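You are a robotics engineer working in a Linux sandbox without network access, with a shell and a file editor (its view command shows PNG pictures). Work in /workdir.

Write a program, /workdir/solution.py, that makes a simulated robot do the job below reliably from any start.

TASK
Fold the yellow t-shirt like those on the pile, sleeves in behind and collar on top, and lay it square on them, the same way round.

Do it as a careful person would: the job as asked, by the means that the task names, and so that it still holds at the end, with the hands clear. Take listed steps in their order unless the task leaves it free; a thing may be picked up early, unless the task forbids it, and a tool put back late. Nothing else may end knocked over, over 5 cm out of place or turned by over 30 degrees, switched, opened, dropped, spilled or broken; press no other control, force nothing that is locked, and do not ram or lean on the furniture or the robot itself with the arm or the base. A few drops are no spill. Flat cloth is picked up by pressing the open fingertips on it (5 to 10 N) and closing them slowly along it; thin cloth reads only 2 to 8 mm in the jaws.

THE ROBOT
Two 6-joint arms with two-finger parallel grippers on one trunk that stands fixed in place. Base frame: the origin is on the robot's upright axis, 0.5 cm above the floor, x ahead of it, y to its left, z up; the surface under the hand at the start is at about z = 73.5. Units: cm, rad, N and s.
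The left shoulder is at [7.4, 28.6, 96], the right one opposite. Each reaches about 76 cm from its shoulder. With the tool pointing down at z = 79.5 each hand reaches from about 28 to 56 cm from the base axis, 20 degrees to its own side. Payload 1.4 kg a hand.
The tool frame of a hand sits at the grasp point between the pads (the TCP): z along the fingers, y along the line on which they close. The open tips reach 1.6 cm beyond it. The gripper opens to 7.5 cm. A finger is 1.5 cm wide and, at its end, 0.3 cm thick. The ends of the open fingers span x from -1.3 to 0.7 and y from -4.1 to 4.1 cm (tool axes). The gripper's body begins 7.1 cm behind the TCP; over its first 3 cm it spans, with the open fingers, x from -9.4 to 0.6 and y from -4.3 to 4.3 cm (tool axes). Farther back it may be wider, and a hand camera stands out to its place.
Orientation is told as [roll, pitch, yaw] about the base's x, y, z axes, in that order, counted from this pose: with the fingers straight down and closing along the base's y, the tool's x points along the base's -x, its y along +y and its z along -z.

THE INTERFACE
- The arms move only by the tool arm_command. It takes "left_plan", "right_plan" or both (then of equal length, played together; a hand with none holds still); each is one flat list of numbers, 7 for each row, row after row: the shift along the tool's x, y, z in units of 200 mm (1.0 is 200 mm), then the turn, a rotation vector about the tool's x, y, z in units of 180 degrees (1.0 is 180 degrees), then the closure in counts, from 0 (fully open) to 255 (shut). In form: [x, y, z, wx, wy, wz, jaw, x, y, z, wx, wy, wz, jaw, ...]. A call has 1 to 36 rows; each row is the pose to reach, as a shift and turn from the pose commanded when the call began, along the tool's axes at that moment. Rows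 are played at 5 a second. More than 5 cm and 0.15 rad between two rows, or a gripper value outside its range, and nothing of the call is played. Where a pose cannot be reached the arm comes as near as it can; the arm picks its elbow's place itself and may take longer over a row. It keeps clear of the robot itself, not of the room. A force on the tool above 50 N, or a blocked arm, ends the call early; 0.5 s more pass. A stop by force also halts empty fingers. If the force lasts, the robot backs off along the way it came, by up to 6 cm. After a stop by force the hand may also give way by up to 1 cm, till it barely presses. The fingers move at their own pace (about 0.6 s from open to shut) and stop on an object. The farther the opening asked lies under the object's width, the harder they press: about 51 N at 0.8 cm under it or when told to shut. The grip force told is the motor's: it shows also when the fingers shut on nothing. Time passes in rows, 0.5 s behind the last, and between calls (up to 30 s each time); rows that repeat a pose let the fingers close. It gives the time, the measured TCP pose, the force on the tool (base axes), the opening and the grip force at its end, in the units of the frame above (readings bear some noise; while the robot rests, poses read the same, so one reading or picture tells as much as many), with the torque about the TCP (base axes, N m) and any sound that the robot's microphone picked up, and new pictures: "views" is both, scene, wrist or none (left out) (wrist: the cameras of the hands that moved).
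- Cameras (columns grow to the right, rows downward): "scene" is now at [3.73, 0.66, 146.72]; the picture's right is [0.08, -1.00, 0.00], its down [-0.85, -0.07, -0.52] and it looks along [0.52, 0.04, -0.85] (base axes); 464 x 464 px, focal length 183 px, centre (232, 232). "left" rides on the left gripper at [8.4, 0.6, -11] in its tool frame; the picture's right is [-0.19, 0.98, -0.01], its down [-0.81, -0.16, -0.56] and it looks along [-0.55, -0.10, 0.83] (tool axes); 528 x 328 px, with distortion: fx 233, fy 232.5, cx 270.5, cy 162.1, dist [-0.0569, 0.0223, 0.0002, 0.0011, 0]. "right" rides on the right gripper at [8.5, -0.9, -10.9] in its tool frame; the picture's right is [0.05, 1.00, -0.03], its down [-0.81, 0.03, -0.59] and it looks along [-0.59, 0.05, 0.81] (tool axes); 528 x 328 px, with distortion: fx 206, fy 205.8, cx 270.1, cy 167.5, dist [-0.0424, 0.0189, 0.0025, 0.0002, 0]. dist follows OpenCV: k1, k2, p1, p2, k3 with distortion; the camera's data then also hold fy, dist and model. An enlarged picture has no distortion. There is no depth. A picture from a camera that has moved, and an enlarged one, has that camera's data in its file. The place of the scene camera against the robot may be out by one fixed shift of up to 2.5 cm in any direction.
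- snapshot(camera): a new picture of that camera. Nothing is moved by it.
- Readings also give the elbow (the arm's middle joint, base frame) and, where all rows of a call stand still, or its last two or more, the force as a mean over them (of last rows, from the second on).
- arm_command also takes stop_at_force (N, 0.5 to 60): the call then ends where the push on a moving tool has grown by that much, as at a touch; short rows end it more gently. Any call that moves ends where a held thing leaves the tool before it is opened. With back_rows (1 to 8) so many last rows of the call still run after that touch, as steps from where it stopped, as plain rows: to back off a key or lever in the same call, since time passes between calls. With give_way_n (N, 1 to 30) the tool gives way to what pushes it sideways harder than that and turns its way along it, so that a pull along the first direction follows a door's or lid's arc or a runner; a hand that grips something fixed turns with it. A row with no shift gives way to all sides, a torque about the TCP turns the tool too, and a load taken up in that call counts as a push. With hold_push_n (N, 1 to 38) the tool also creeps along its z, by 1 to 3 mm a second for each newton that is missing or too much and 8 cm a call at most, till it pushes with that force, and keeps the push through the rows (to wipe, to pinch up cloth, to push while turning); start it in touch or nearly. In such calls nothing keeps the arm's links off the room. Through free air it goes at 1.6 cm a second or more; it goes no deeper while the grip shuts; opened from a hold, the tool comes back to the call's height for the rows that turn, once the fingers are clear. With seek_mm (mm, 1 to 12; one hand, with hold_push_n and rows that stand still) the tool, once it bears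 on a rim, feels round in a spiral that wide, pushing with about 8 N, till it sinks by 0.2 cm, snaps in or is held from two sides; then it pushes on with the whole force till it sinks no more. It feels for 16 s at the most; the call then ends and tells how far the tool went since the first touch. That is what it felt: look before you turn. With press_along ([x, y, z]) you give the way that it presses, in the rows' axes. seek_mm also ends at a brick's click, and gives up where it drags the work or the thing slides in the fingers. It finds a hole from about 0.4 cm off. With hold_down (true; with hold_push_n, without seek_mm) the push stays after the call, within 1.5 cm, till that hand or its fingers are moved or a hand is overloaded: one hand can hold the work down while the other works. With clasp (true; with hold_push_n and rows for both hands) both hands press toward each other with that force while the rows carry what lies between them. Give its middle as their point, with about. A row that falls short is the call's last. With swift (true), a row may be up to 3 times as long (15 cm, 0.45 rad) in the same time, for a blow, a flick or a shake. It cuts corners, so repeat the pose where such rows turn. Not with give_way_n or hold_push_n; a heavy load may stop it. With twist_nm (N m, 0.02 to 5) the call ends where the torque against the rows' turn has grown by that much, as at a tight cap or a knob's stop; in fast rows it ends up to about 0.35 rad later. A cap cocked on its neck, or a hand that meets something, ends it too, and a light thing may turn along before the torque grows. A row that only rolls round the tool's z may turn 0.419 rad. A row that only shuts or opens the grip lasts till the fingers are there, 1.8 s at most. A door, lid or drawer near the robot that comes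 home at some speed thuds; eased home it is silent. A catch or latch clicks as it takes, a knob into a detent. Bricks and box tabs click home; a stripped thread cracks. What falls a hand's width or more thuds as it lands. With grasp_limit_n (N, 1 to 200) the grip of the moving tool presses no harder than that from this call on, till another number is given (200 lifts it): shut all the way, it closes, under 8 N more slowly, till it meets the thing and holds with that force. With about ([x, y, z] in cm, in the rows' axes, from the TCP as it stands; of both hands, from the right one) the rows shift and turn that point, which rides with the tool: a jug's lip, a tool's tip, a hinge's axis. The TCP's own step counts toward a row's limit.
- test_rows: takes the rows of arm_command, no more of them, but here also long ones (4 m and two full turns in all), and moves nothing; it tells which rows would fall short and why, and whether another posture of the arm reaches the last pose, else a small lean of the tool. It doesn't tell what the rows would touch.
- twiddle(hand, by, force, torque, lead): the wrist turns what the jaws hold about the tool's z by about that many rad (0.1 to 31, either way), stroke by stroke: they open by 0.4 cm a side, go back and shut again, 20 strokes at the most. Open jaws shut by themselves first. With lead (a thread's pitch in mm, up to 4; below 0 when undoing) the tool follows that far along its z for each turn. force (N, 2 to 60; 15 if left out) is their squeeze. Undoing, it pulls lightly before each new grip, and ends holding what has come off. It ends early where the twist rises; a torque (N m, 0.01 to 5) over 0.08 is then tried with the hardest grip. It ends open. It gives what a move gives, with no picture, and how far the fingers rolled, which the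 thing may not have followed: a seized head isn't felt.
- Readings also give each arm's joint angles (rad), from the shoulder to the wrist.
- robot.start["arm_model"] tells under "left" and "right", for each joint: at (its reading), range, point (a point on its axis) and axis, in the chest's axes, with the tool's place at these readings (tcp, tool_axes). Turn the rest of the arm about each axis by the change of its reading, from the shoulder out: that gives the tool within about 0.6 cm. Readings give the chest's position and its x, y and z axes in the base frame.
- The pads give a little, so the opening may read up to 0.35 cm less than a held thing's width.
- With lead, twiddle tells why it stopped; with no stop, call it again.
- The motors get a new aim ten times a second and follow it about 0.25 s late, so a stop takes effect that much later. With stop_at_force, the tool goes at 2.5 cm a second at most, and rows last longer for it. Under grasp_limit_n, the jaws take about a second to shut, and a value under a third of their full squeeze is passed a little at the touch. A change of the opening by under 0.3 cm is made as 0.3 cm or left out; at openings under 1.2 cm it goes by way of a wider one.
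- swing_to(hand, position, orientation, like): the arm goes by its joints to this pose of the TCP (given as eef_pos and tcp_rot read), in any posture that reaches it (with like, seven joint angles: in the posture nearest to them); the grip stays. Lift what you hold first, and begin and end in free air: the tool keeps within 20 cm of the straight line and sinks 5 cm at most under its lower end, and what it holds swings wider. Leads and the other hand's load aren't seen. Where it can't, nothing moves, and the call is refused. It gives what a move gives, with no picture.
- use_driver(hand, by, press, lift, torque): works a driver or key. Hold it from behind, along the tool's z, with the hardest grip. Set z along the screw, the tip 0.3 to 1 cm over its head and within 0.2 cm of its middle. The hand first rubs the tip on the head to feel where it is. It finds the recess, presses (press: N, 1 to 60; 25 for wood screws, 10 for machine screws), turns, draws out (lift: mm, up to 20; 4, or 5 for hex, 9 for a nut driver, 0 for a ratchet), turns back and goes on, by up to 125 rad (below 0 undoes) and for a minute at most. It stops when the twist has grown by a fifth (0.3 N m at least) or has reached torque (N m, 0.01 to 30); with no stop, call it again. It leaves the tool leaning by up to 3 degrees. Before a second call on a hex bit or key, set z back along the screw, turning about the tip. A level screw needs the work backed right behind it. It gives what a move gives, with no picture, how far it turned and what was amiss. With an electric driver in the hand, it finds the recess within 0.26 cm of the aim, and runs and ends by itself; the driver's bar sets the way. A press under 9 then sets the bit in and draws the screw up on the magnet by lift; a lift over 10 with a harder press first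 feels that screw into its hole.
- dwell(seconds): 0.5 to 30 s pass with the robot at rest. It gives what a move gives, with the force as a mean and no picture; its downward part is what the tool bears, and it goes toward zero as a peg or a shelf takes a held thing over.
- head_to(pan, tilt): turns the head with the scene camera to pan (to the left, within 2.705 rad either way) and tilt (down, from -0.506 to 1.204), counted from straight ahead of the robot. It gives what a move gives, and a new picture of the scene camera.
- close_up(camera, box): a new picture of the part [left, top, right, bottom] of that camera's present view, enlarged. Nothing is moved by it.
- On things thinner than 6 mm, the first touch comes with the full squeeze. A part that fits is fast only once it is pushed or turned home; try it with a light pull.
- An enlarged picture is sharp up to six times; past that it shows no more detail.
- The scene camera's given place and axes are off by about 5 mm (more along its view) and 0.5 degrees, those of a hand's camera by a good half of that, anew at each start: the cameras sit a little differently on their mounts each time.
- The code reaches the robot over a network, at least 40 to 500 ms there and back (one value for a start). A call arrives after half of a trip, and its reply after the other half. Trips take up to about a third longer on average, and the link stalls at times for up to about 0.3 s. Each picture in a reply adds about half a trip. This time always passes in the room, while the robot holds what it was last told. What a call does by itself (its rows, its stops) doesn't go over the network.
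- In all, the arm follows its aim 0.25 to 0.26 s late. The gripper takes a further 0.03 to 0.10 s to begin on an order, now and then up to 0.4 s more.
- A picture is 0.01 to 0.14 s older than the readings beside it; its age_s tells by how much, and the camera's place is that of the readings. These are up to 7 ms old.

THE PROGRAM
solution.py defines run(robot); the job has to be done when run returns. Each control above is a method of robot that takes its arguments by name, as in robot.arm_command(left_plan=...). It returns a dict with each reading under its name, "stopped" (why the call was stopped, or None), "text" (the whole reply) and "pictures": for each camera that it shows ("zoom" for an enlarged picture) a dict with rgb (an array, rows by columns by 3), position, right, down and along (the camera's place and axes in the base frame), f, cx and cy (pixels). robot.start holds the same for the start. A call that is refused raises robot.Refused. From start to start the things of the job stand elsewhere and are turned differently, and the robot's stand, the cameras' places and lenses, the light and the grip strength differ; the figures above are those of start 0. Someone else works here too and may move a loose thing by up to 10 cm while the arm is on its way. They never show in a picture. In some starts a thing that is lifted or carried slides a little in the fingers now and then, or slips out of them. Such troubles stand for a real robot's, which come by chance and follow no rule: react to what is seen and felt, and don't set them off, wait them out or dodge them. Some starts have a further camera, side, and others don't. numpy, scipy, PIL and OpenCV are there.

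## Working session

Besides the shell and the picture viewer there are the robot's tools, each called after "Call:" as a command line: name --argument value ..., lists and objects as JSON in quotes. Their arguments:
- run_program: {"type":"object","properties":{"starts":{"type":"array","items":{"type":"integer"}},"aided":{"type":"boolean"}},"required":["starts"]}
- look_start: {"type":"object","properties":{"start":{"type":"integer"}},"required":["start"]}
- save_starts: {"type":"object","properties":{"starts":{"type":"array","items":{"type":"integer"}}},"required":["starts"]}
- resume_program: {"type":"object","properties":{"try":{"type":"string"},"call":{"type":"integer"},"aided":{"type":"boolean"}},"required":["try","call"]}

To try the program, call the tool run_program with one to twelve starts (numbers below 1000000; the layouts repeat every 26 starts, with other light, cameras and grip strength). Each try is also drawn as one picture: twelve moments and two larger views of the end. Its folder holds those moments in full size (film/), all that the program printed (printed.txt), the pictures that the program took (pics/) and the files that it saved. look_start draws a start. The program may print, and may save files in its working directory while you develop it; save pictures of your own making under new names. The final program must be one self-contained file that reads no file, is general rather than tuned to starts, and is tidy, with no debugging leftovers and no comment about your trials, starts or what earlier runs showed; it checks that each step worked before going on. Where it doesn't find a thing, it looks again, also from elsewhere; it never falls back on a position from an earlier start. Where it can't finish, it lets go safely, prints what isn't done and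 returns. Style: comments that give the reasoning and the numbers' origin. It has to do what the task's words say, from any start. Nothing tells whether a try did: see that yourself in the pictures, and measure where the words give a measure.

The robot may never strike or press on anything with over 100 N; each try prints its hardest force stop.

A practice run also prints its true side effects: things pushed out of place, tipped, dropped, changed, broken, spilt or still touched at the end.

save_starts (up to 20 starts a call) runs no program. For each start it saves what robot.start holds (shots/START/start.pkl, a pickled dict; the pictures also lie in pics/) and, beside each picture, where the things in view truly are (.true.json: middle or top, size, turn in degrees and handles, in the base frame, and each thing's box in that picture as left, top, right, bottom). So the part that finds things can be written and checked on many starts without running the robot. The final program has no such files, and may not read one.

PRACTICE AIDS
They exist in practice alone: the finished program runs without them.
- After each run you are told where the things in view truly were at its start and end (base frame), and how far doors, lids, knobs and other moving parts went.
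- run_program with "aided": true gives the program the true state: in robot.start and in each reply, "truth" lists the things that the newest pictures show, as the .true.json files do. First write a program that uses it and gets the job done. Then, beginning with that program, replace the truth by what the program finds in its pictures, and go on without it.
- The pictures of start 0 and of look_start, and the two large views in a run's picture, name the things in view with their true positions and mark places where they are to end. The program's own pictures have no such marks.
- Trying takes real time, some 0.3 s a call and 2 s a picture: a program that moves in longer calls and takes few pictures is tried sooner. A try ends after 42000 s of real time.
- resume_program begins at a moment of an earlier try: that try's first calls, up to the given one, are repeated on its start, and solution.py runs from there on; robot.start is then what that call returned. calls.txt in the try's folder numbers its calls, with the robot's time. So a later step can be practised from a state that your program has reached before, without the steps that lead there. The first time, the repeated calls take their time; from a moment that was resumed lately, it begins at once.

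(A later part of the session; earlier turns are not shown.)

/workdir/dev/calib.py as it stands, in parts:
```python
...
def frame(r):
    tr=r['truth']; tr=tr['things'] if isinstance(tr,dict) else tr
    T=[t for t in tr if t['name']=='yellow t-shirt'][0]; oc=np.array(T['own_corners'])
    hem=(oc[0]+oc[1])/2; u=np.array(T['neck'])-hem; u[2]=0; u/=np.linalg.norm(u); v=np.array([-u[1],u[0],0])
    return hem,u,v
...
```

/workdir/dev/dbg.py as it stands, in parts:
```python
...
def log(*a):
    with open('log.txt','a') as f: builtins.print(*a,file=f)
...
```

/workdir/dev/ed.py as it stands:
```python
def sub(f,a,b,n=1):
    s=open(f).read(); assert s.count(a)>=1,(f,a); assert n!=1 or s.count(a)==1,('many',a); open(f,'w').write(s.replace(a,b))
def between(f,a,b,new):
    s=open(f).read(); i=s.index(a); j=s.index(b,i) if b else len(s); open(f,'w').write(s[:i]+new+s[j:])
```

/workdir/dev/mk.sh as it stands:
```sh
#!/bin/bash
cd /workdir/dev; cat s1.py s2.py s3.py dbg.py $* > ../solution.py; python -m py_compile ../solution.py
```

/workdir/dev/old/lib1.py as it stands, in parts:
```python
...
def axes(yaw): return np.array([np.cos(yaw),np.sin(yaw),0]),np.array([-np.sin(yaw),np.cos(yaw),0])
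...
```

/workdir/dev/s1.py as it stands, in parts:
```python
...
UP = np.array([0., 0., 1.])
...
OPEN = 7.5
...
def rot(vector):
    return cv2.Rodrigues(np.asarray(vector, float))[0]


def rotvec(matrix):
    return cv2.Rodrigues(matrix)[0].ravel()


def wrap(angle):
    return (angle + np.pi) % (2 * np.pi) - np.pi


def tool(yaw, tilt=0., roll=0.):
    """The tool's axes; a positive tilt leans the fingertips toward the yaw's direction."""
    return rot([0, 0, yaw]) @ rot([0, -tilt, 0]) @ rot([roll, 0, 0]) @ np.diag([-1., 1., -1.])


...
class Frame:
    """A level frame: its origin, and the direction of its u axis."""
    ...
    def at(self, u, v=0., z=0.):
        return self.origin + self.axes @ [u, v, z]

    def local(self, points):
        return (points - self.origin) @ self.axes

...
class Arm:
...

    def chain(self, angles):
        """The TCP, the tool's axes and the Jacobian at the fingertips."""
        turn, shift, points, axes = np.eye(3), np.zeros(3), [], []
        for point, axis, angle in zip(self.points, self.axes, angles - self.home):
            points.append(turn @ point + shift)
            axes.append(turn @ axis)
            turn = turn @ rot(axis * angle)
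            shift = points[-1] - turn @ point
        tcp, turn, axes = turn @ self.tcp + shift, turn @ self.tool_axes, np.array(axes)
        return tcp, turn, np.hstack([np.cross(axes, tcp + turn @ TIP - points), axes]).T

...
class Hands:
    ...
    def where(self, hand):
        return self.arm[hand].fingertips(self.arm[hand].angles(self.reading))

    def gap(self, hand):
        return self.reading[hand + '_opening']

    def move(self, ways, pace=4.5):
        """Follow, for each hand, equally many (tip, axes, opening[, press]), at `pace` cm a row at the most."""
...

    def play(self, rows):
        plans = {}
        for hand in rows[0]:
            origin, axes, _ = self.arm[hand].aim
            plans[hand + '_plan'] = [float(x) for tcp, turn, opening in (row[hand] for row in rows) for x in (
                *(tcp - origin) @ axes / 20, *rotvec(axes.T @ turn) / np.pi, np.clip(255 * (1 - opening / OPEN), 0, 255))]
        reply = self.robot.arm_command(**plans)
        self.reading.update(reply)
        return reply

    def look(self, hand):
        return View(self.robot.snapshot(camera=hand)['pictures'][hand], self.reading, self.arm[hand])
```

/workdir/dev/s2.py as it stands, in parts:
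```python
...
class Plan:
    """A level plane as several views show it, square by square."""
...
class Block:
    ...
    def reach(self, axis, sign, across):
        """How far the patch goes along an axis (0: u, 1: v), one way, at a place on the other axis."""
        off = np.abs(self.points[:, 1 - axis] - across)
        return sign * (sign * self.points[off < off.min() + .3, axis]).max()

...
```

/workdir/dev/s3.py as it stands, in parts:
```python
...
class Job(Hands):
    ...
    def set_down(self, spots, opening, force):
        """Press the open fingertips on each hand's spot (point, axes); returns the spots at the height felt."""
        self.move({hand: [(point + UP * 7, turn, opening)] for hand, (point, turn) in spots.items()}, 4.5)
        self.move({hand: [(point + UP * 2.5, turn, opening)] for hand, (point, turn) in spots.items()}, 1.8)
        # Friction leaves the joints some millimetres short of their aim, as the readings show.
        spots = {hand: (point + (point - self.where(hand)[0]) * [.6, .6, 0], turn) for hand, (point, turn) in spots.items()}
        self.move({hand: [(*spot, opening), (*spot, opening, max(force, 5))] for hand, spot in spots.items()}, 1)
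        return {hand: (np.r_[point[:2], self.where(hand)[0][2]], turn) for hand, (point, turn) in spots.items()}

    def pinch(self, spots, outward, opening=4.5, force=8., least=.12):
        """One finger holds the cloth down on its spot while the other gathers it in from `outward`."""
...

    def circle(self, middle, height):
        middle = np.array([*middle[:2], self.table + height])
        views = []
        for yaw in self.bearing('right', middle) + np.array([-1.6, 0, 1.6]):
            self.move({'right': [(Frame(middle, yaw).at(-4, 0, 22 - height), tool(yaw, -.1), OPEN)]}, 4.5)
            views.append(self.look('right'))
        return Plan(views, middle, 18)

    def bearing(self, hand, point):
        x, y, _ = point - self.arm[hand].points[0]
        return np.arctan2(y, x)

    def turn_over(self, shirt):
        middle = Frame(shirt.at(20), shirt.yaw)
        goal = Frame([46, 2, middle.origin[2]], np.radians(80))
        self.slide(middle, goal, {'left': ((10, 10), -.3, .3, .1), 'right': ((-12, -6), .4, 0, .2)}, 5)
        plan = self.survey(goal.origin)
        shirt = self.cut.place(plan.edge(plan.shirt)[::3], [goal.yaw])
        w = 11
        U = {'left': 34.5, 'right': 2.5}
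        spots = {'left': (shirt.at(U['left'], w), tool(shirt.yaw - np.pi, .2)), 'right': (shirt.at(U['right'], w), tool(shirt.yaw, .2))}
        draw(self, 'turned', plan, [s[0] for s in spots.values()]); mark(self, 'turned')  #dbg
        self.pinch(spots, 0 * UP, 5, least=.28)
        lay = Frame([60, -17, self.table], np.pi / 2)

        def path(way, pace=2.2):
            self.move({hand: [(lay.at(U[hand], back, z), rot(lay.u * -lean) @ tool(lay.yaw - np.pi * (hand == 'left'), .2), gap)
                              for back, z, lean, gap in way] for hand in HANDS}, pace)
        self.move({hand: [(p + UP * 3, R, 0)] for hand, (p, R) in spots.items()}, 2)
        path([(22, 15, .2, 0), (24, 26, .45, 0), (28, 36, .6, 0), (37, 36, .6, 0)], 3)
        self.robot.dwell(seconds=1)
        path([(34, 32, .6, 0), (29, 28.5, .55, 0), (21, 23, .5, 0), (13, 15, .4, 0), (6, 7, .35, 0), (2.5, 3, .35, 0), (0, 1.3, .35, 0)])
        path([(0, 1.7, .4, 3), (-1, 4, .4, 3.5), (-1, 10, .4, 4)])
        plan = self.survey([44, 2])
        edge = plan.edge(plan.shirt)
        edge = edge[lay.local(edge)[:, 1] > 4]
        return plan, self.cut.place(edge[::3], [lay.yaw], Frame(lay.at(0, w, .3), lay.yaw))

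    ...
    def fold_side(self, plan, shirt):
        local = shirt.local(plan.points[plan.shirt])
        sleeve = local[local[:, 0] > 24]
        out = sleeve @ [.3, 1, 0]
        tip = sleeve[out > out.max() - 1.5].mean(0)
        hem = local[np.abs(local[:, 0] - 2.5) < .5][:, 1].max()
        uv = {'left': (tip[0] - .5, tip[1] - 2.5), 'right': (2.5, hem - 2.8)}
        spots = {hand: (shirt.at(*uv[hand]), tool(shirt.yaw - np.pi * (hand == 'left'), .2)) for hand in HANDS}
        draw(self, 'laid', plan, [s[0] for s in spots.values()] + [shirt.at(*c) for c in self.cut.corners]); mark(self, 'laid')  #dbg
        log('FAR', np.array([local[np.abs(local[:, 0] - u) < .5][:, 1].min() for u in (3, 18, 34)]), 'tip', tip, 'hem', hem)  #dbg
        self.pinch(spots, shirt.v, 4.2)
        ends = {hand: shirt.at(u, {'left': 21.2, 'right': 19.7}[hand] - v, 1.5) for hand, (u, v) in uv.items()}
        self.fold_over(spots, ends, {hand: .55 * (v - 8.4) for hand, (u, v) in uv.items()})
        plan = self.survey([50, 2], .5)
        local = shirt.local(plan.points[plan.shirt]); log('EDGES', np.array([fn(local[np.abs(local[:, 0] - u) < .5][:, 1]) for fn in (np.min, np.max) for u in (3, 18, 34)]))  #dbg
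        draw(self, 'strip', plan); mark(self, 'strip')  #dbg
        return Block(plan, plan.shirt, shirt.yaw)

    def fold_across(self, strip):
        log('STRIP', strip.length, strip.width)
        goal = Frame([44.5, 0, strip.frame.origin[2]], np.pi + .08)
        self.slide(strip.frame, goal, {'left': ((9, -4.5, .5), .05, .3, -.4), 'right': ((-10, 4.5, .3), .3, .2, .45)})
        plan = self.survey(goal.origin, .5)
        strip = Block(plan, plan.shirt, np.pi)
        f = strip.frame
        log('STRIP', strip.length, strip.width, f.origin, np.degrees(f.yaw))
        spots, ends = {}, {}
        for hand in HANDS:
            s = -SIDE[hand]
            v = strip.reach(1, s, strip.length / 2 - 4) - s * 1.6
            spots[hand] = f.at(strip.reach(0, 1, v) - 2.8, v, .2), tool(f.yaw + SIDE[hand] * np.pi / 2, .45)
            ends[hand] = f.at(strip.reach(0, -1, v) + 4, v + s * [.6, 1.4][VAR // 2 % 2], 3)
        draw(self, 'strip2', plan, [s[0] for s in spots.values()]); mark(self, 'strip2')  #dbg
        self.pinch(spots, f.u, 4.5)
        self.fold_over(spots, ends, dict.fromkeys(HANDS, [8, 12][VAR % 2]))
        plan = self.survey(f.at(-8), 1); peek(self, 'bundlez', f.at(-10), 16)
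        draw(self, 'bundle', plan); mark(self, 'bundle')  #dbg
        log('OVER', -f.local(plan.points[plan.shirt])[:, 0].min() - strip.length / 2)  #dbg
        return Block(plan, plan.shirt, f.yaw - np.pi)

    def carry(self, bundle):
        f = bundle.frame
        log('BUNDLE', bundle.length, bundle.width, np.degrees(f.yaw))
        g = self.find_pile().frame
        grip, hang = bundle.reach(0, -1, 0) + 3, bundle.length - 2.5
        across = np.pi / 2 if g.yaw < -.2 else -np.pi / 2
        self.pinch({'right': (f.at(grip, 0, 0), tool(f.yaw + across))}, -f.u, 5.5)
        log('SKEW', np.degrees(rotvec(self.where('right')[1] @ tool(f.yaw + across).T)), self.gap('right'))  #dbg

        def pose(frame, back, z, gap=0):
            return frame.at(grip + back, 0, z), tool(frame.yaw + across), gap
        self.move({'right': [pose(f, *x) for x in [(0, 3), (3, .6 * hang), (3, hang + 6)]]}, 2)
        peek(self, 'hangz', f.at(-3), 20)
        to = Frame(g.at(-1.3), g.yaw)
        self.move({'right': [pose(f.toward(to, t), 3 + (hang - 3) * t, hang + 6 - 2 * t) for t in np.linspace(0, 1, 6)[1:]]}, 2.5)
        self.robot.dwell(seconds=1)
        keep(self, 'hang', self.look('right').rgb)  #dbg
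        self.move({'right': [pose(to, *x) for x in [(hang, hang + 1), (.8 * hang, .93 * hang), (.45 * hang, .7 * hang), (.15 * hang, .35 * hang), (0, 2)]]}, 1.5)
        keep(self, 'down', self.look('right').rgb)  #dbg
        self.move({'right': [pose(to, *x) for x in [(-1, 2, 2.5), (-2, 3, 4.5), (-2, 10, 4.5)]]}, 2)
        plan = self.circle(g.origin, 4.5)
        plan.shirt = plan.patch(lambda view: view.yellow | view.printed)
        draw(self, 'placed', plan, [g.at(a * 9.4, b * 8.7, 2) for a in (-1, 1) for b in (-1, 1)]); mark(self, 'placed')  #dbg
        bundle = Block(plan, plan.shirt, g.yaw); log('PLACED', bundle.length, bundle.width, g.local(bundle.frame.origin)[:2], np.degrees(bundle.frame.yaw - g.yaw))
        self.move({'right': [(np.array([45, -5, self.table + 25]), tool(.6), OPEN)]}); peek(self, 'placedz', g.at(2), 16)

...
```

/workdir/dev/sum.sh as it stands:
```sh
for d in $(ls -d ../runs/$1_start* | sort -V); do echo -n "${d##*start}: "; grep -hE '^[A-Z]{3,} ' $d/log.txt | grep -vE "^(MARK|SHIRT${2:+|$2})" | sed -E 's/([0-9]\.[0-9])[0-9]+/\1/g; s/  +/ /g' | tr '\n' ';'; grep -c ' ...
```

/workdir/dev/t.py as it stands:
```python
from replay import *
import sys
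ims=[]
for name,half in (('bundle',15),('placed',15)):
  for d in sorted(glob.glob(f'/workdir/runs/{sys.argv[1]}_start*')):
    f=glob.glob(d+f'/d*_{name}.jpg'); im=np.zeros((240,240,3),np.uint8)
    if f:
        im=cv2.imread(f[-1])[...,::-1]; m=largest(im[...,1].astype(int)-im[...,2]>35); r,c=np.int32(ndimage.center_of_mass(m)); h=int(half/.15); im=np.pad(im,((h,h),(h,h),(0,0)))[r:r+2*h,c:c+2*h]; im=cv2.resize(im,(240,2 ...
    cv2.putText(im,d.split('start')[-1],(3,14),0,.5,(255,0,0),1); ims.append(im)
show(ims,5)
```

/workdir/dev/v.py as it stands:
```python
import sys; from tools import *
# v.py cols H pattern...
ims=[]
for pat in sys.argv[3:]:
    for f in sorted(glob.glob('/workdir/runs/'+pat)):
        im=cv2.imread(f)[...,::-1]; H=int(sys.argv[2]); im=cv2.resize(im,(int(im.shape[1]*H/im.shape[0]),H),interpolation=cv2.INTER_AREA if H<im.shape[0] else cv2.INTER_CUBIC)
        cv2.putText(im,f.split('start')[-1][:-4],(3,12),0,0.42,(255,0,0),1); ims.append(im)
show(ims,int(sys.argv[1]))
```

View /workdir/dev/v2.png

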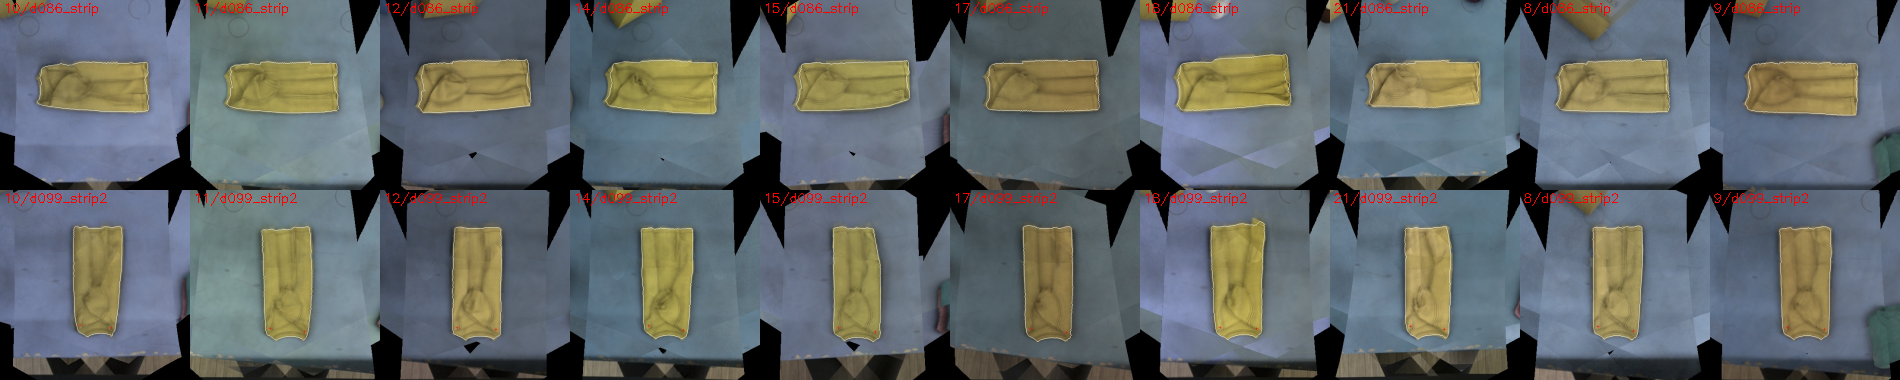

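View /workdir/dev/v.png

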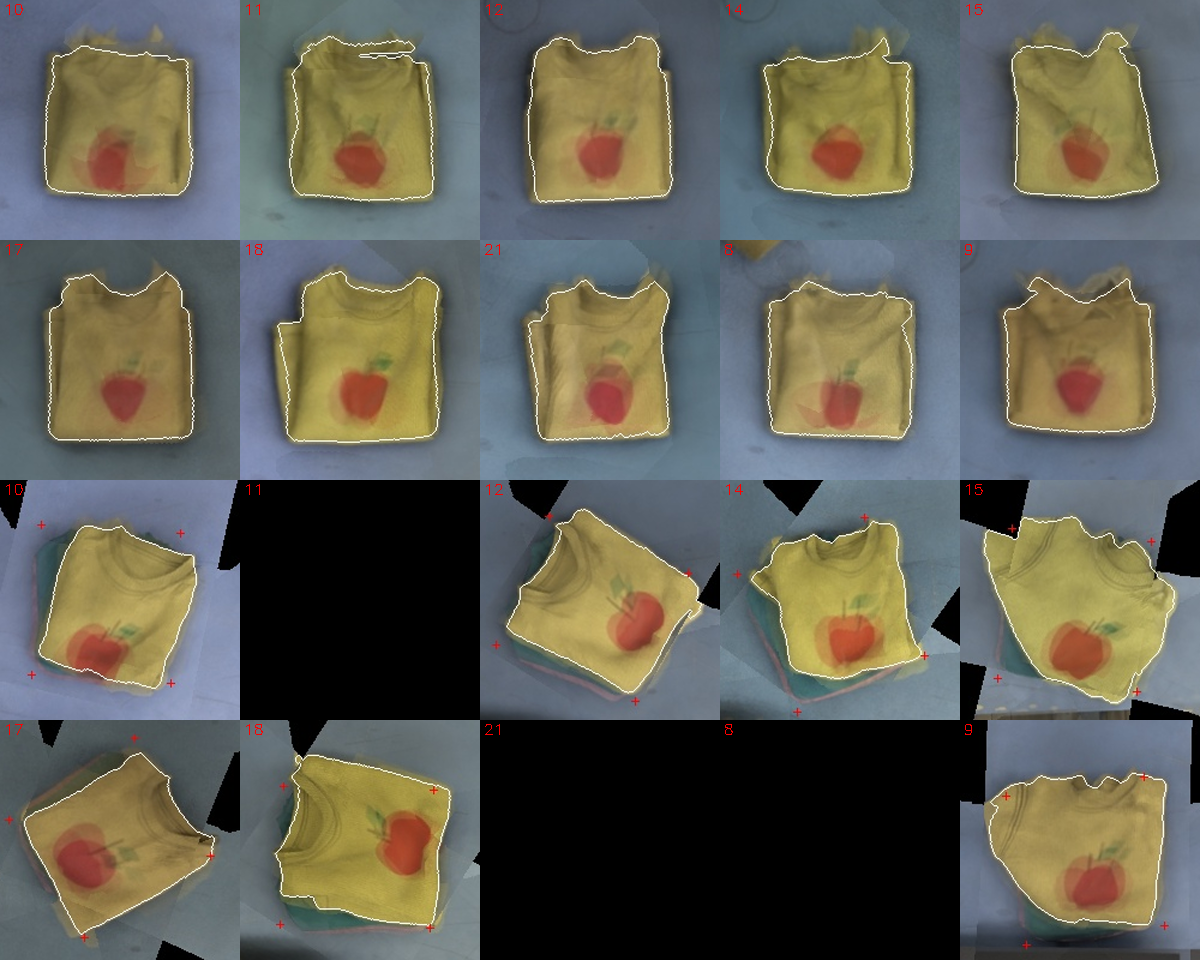

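```bash
cd /workdir/dev; cp t.py crop.py; sed -i "s/for name,half in (('bundle',15),('placed',15)):/for name,half in [(n,15) for n in sys.argv[3:]]:/; s/show(ims,5)/show(ims,int(sys.argv[2]))/" crop.py; python - <<'EOF'
from ed import *
sub('s1.py',"""    def play(self, rows):""","""    def go(self, poses):
        \"\"\"Travel through free air, turning each wrist the way that stays inside its range.\"\"\"
        ways = {}
        for hand, pose in poses.items():
            arm = self.arm[hand]
            twists = [arm.twist(*end[:2]) for end in (arm.wish, pose)]
            middle = (arm.wish[0] + pose[0]) / 2
            turn = arm.wish[1] @ rot(rotvec(arm.wish[1].T @ pose[1]) / 2)
            ways[hand] = [(middle, turn if np.ptp(twists) < 2 else tool(arm.bearing(middle) + np.mean(twists), .1), pose[2]), pose]
        self.move(ways)

    def play(self, rows):""")
sub('s1.py',"""    def chain(self, angles):""","""    def bearing(self, point):
        x, y, _ = point - self.points[0]
        return np.arctan2(y, x)

    def twist(self, point, turn):
        \"\"\"About how far the wrist is rolled from the middle of its range in this pose.\"\"\"
        return wrap(np.arctan2(-turn[0, 1], turn[1, 1]) - self.bearing(point))

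    def chain(self, angles):""")
f='s3.py'
between(f,"    def circle(self","    def turn_over","""    def circle(self, middle, height):
        middle = np.array([*middle[:2], self.table + height])
        arm, views = self.arm['right'], []
        for yaw in arm.bearing(middle) + np.array([1.6, 0, -1.6]) * np.copysign(1, arm.twist(*arm.wish[:2])):
            self.go({'right': (Frame(middle, yaw).at(-3, 0, 21 - height), tool(yaw, -.05), OPEN)})
            views.append(self.look('right'))
        return Plan(views, middle, 18)

""")
sub(f,"self.move({hand: [(point + UP * 7, turn, opening)] for hand, (point, turn) in spots.items()}, 4.5)","self.go({hand: (point + UP * 7, turn, opening) for hand, (point, turn) in spots.items()})")
sub(f,"""        self.pinch(spots, shirt.v, 4.2)
        ends = {hand: shirt.at(u, {'left': 21.2, 'right': 19.7}[hand] - v, 1.5) for hand, (u, v) in uv.items()}""",
"""        self.pinch(spots, shirt.v, 4.2)
        ends = {hand: shirt.at(u, {'left': 20.2, 'right': 19.2}[hand] - v, 1.6 + shirt.local(self.where(hand)[0])[2]) for hand, (u, v) in uv.items()}""")
sub(f,"Frame([44.5, 0, strip.frame.origin[2]], np.pi + .08)","Frame([44.5, -2, strip.frame.origin[2]], np.pi + .1)")
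sub(f,"+ 4, v + s * [.6, 1.4][VAR // 2 % 2], 3)","+ 4.6, v + s * 1.2, 3)")
sub(f,"[8, 12][VAR % 2]","10")
between(f,"        grip, hang = bundle.reach","        self.move({'right': [pose(f, *x)","""        inset = [4.8, 6.2][VAR % 2]
        grip, hang = bundle.reach(0, -1, 0) + inset, bundle.length - inset + .5
        across = np.pi / 2 if g.yaw < -.2 else -np.pi / 2
        self.pinch({'right': (f.at(grip, 0, 0), tool(f.yaw + across))}, -f.u, inset + 1.3)
        log('SKEW', np.degrees(rotvec(self.where('right')[1] @ tool(f.yaw + across).T))[2], f.local(self.where('right')[0]) - [grip, 0, 0], int(100 * self.gap('right')))  #dbg
        held = f.axes.T @ self.where('right')[1]

        def pose(frame, back, z, gap=0):
            return frame.at(grip + back, 0, z), frame.axes @ held, gap
""")
sub(f,"to = Frame(g.at(-1.3), g.yaw)","to = Frame(g.at(-1.3), g.yaw)")
sub(f,"[(-1, 2, 2.5), (-2, 3, 4.5), (-2, 10, 4.5)]","[(-1.5, 2, 3.5), (-3.2, 2.3, 7), (-4, 4, 7), (-4, 10, 7)]")
EOF
./mk.sh
```

```text
(no output)
```

Call:
run_program --starts '[8,9,13,14,15,16,18,19,20,23]'

```text
start 8: the program ran to its end; ended at 252 s after 142 calls; force stops 0; side effects: apple tee is still touched; picture: runs/019_start8/film.png
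truly, at the start (base frame, cm): yellow t-shirt middle [42.4, -10.3, 73.5], its own corners (two of the hem, then the upper outer ends) [[21.3, 3.9, 73.5], [22.7, -26.2, 73.5], [53.6, -32.8, 73.6], [51.5, 13.2, 73.6]], the middle of its top edge [60.4, -9.5, 73.5], 100% lying open; folded teal t-shirt middle [24.2, -54.4, 76.2]; folded pink t-shirt middle [24.1, -53.6, 74.3]
truly, at the end (base frame, cm): yellow t-shirt middle [24.0, -54.4, 78.5], its own corners (two of the hem, then the upper outer ends) [[34.1, -57.7, 77.9], [28.0, -61.5, 78.5], [27.0, -55.3, 77.6], [23.6, -59.2, 78.8]], the middle of its top edge [29.5, -61.8, 78.2], 25% lying open; folded teal t-shirt middle [24.3, -54.5, 76.1]; folded pink t-shirt middle [24.2, -53.6, 74.2]
EXC Failed("a move ended early: stopped in row 3 (right hand): the arm was blocked (arm near the robot's body); the commanded pose is now the measured one")

start 9: the program ran to its end; ended at 255 s after 150 calls; force stops 0; side effects: none; picture: runs/019_start9/film.png
truly, at the start (base frame, cm): yellow t-shirt middle [45.2, 1.1, 73.8], its own corners (two of the hem, then the upper outer ends) [[31.0, 22.2, 73.8], [20.8, -6.1, 73.8], [46.9, -24.0, 73.9], [62.5, 19.3, 73.9]], the middle of its top edge [62.2, -5.0, 73.8], 100% lying open; folded teal t-shirt middle [27.6, -31.0, 76.5]; folded pink t-shirt middle [26.9, -30.6, 74.6]
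truly, at the end (base frame, cm): yellow t-shirt middle [25.9, -31.4, 78.9], its own corners (two of the hem, then the upper outer ends) [[33.6, -26.3, 78.3], [35.0, -32.4, 78.9], [27.9, -27.7, 78.5], [29.6, -35.3, 79.2]], the middle of its top edge [35.0, -30.9, 79.1], 25% lying open; folded teal t-shirt middle [27.5, -31.0, 76.4]; folded pink t-shirt middle [26.8, -30.6, 74.5]

start 13: the program ran to its end; ended at 242 s after 147 calls; force stops 0; side effects: none; picture: runs/019_start13/film.png
truly, at the start (base frame, cm): yellow t-shirt middle [41.5, -0.6, 74.1], its own corners (two of the hem, then the upper outer ends) [[19.2, 11.6, 74.0], [23.2, -18.2, 74.1], [54.5, -22.1, 74.1], [48.5, 23.5, 74.1]], the middle of its top edge [59.4, 1.8, 74.0], 100% lying open; folded teal t-shirt middle [34.8, -40.2, 76.7]; round canister middle [42.8, 47.6, 78.8], turned 161.0 degrees; folded pink t-shirt middle [34.0, -39.8, 74.8]; soap flakes packet middle [73.8, 31.7, 84.8], turned -51.0 degrees
truly, at the end (base frame, cm): yellow t-shirt middle [35.4, -41.0, 79.4], its own corners (two of the hem, then the upper outer ends) [[41.8, -37.3, 78.6], [41.5, -40.4, 79.7], [38.5, -43.8, 79.4], [39.1, -43.9, 80.7]], the middle of its top edge [44.4, -41.2, 79.6], 24% lying open; round canister middle [42.8, 47.6, 78.8], turned 161.0 degrees; folded teal t-shirt middle [34.8, -40.2, 76.7]; folded pink t-shirt middle [34.0, -39.8, 74.8]

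start 14: the program ran to its end; ended at 223 s after 150 calls; force stops 0; side effects: none; picture: runs/019_start14/film.png
truly, at the start (base frame, cm): yellow t-shirt middle [43.0, -7.6, 74.1], its own corners (two of the hem, then the upper outer ends) [[23.9, 9.1, 74.0], [21.4, -20.9, 74.1], [51.2, -31.3, 74.1], [55.0, 14.5, 74.1]], the middle of its top edge [61.0, -9.1, 74.0], 100% lying open; folded teal t-shirt middle [31.4, -48.7, 76.7]; folded pink t-shirt middle [30.6, -48.5, 74.8]; detergent jug middle [43.7, 39.9, 85.8], turned 159.0 degrees
truly, at the end (base frame, cm): yellow t-shirt middle [30.7, -49.6, 79.2], its own corners (two of the hem, then the upper outer ends) [[35.1, -44.5, 79.1], [37.1, -49.7, 79.0], [33.0, -44.1, 79.5], [36.0, -51.3, 80.0]], the middle of its top edge [39.9, -46.9, 78.3], 25% lying open; detergent jug middle [43.7, 39.9, 85.8], turned 159.0 degrees; soap flakes packet middle [80.1, 13.9, 84.8], turned -58.0 degrees

start 15: the program ran to its end; ended at 271 s after 156 calls; force stops 0; side effects: none; picture: runs/019_start15/film.png
truly, at the start (base frame, cm): yellow t-shirt middle [48.7, -4.6, 74.1], its own corners (two of the hem, then the upper outer ends) [[25.8, 6.3, 74.1], [31.5, -23.3, 74.1], [63.1, -25.2, 74.2], [54.2, 20.0, 74.2]], the middle of its top edge [66.4, -1.1, 74.0], 100% lying open; folded teal t-shirt middle [37.0, -36.8, 76.8]; folded pink t-shirt middle [36.4, -36.2, 74.8]
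truly, at the end (base frame, cm): yellow t-shirt middle [36.0, -37.3, 79.5], its own corners (two of the hem, then the upper outer ends) [[27.0, -39.6, 78.0], [27.9, -35.0, 79.9], [35.0, -41.2, 78.7], [34.1, -32.0, 80.2]], the middle of its top edge [27.7, -33.9, 80.1], 22% lying open; folded teal t-shirt middle [37.1, -36.9, 76.7]; folded pink t-shirt middle [36.5, -36.2, 74.8]

start 16: the program ran to its end; ended at 267 s after 150 calls; force stops 0; side effects: none; picture: runs/019_start16/film.png
truly, at the start (base frame, cm): yellow t-shirt middle [42.0, -5.3, 74.0], its own corners (two of the hem, then the upper outer ends) [[17.4, 1.1, 73.9], [28.5, -26.9, 74.0], [59.8, -23.0, 74.1], [42.9, 19.8, 74.1]], the middle of its top edge [58.7, 1.3, 73.9], 100% lying open; folded teal t-shirt middle [37.0, -39.3, 76.7]; folded pink t-shirt middle [36.5, -38.7, 74.7]
truly, at the end (base frame, cm): yellow t-shirt middle [39.9, -38.7, 79.3], its own corners (two of the hem, then the upper outer ends) [[43.5, -28.8, 73.9], [48.0, -35.7, 75.5], [43.2, -40.7, 79.0], [45.9, -41.2, 79.1]], the middle of its top edge [47.0, -39.7, 79.2], 23% lying open; folded teal t-shirt middle [37.1, -39.4, 76.6]; folded pink t-shirt middle [36.5, -38.7, 74.7]; starch packet middle [72.1, 43.1, 82.8], turned -129.0 degrees

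start 18: the program ran to its end; ended at 223 s after 150 calls; force stops 0; side effects: none; picture: runs/019_start18/film.png
truly, at the start (base frame, cm): yellow t-shirt middle [38.3, -1.4, 75.1], its own corners (two of the hem, then the upper outer ends) [[17.1, 12.5, 75.1], [18.7, -17.6, 75.2], [49.7, -23.8, 75.2], [47.1, 22.1, 75.2]], the middle of its top edge [56.3, -0.4, 75.1], 100% lying open; folded teal t-shirt middle [29.7, -44.9, 77.8]; folded pink t-shirt middle [29.1, -45.5, 75.9]; fabric dye box middle [65.0, 41.7, 79.9], turned 21.0 degrees
truly, at the end (base frame, cm): yellow t-shirt middle [31.1, -46.6, 80.3], its own corners (two of the hem, then the upper outer ends) [[28.7, -35.7, 79.3], [32.0, -37.4, 81.0], [27.9, -44.1, 80.3], [36.6, -44.6, 80.4]], the middle of its top edge [35.5, -39.4, 82.4], 25% lying open; fabric dye box middle [65.0, 41.7, 79.9], turned 21.0 degrees; table bell middle [79.3, 6.9, 79.8], turned -77.0 degrees

start 19: the program ran to its end; ended at 244 s after 147 calls; force stops 0; side effects: none; picture: runs/019_start19/film.png
truly, at the start (base frame, cm): yellow t-shirt middle [40.4, 3.1, 73.5], its own corners (two of the hem, then the upper outer ends) [[18.5, 16.0, 73.5], [21.5, -14.0, 73.6], [52.7, -18.8, 73.6], [48.2, 27.0, 73.6]], the middle of its top edge [58.3, 4.9, 73.5], 100% lying open; folded teal t-shirt middle [36.4, -46.7, 76.2]; folded pink t-shirt middle [35.6, -46.7, 74.3]
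truly, at the end (base frame, cm): yellow t-shirt middle [35.7, -47.9, 78.6], its own corners (two of the hem, then the upper outer ends) [[40.8, -40.1, 78.9], [42.8, -44.3, 78.9], [34.4, -42.6, 78.5], [41.1, -49.3, 78.8]], the middle of its top edge [43.9, -43.0, 78.8], 26% lying open; table bell middle [55.1, 46.9, 78.2], turned 149.0 degrees

start 20: the program ran to its end; ended at 253 s after 150 calls; force stops 0; side effects: none; picture: runs/019_start20/film.png
truly, at the start (base frame, cm): yellow t-shirt middle [49.4, 0.7, 73.4], its own corners (two of the hem, then the upper outer ends) [[24.8, 7.1, 73.3], [36.0, -20.8, 73.4], [67.3, -16.9, 73.5], [50.3, 25.9, 73.5]], the middle of its top edge [66.2, 7.4, 73.3], 100% lying open; folded teal t-shirt middle [40.8, -45.6, 76.1]; folded pink t-shirt middle [41.0, -44.8, 74.1]; table bell middle [39.1, 45.2, 78.1], turned -110.0 degrees
truly, at the end (base frame, cm): yellow t-shirt middle [40.0, -45.8, 78.6], its own corners (two of the hem, then the upper outer ends) [[50.1, -50.7, 77.8], [42.8, -52.3, 77.9], [44.9, -46.5, 79.0], [37.1, -50.6, 79.2]], the middle of its top edge [42.2, -54.7, 78.5], 26% lying open; table bell middle [39.1, 45.2, 78.1], turned -110.0 degrees

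start 23: the program ran to its end; ended at 217 s after 150 calls; force stops 0; side effects: none; picture: runs/019_start23/film.png
truly, at the start (base frame, cm): yellow t-shirt middle [41.5, 1.6, 75.1], its own corners (two of the hem, then the upper outer ends) [[24.1, 20.1, 75.1], [18.6, -9.5, 75.2], [47.3, -22.9, 75.2], [55.6, 22.4, 75.2]], the middle of its top edge [59.2, -1.7, 75.1], 100% lying open; folded teal t-shirt middle [38.7, -44.4, 77.8]; folded pink t-shirt middle [37.8, -44.2, 75.9]; round canister middle [40.1, 46.8, 79.9], turned -87.0 degrees
truly, at the end (base frame, cm): yellow t-shirt middle [38.6, -45.6, 80.2], its own corners (two of the hem, then the upper outer ends) [[43.0, -38.3, 79.8], [44.6, -42.1, 80.2], [37.2, -40.7, 79.5], [44.1, -47.3, 80.7]], the middle of its top edge [48.1, -43.5, 79.7], 26% lying open; round canister middle [40.1, 46.8, 79.9], turned -87.0 degrees; bluing bottle middle [80.9, -5.5, 81.9], turned -179.0 degrees
```

```bash
cd /workdir/dev; ./sum.sh 019 'PILE|FAR|STRIP'; grep -h PILE ../runs/019_start1[56]/log.txt; python crop.py 019 5 bundle placed; grep -E '^14[0-2] ' ../runs/019_start8/log.txt | cut -c1-200
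```

```text
8: EDGES [-7.6 -7.7 -6.6 9.5 9.6 9.3];OVER 1.0;BUNDLE 18.1 17.2 1.1;SKEW 0.8 [-1.6 -0. -0.4] 62;0
9: EDGES [-8.1 -7.9 -7.3 9.7 9.4 8.8];OVER 1.0;BUNDLE 18.4 18.0 1.0;SKEW 2.2 [-1.5 -0.4 -0.6] 88;PLACED 17.5 16.7 [-0.3 0. ] -1.2;0
13: EDGES [-7.9 -8.4 -8. 7.5 9.4 9.2];OVER 1.5;BUNDLE 18.3 16.3 -0.0;SKEW 1.5 [-1.1 -1.2 -0.4] 77;PLACED 15.8 16.5 [ 1.5 -1.1] -10.6;0
14: EDGES [-7.8 -8.1 -7.1 10.1 9.4 8.8];OVER 3.7;BUNDLE 18.5 17.2 2.7;SKEW 0.4 [-1.3 -0.4 -0.8] 64;PLACED 17.8 16.4 [ 0.2 -0.6] -0.3;0
15: EDGES [-7.5 -7.8 -7. 8.7 9.1 8.3];RETRY pinch ['right'];OVER -0.5;BUNDLE 17.5 17.3 3.4;SKEW 0.4 [-1.3 -0.1 -0.5] 84;PLACED 17.0 16.6 [1.7 0.6] -2.3;0
16: EDGES [-7.8 -7.7 -8.3 9.5 9.5 9.1];OVER -0.1;BUNDLE 16.8 18.3 3.3;SKEW 1.2 [-1.1 -0.3 -0.4] 38;PLACED 16.6 15.4 [2.6 0.1] 12.4;0
18: EDGES [-7.1 -7.7 -6.4 8.8 8.7 8.4];OVER 2.9;BUNDLE 19.5 17.0 7.9;SKEW 0.4 [-1.2 -0.2 0.1] 70;PLACED 16.8 17.5 [ 0.1 -1.1] -3.6;0
19: EDGES [-7.9 -8.2 -7.3 8.2 9.2 8.9];OVER 3.2;BUNDLE 19.7 17.6 3.9;SKEW 0.2 [-1.6 -0.4 -0.3] 85;PLACED 17.6 16.6 [ 0.2 -0.2] 1.4;0
20: EDGES [-8.1 -8.6 -7.7 9.9 9.4 8.8];OVER 2.6;BUNDLE 18.8 18.3 3.5;SKEW 0.2 [-1.5 -0.3 -0.2] 72;PLACED 17.4 17.2 [ 0.9 -0.3] -5.1;0
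23: EDGES [-8. -8.2 -7.4 7.7 9.4 9. ];OVER 3.3;BUNDLE 18.9 17.7 -1.1;SKEW 4.5 [-1.3 -0.2 -0.2] 87;PLACED 16.4 17.7 [ 1. -0.6] -5.2;0
PILE [ 35.5 -37.9  76.2] 175.3325865950617 18.206299237608793 16.656311903918613
PILE [ 36.5 -39.9  76.2] -1.8233873956831799 18.445506709407063 16.670282185836115
140 work/carry [1061s t=250.4]  |r [ 20.3 -51.5   5.4] lean4 lev-4 F[ 1.4 -0.9  1.4] o0.46 
142 work/carry [1085s t=252.3] stopped in row 3 (right hand): the arm was blocked (arm near the robot's body); the commanded pose is now the measured one |r [ 18.9 -50.2   4.9] lean2 lev-2 F[-1.   1.3
```

View /workdir/dev/v.png

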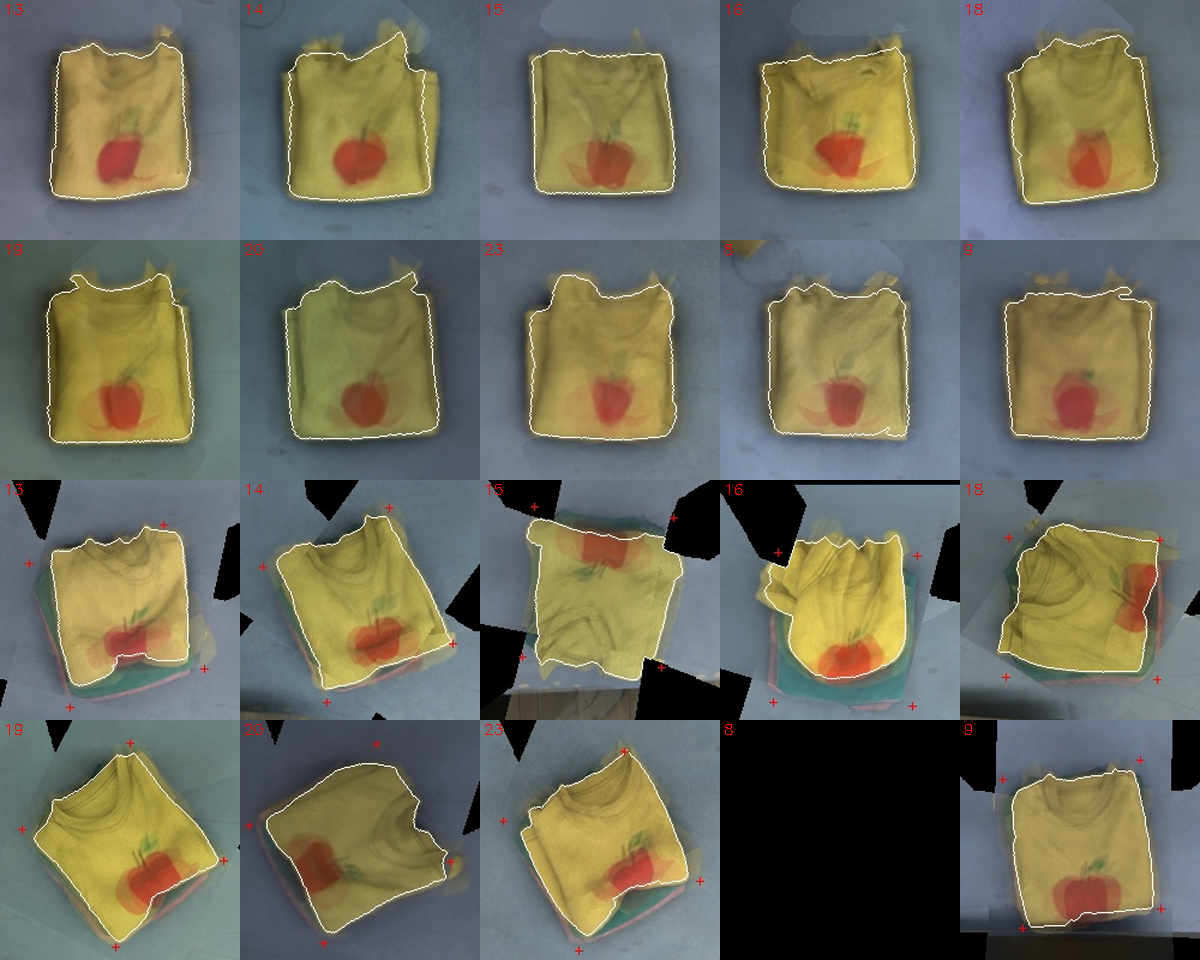

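```bash
cd /workdir/dev; python v.py 5 280 '019_start*/d*_placedz.jpg' '019_start15/d*_pile.jpg' '019_start9/d*_down.jpg'  '019_start23/d*_down.jpg' '019_start23/d13*_pinch_right.jpg' '019_start8/film/11*.png'
```

```text
(no output)
```

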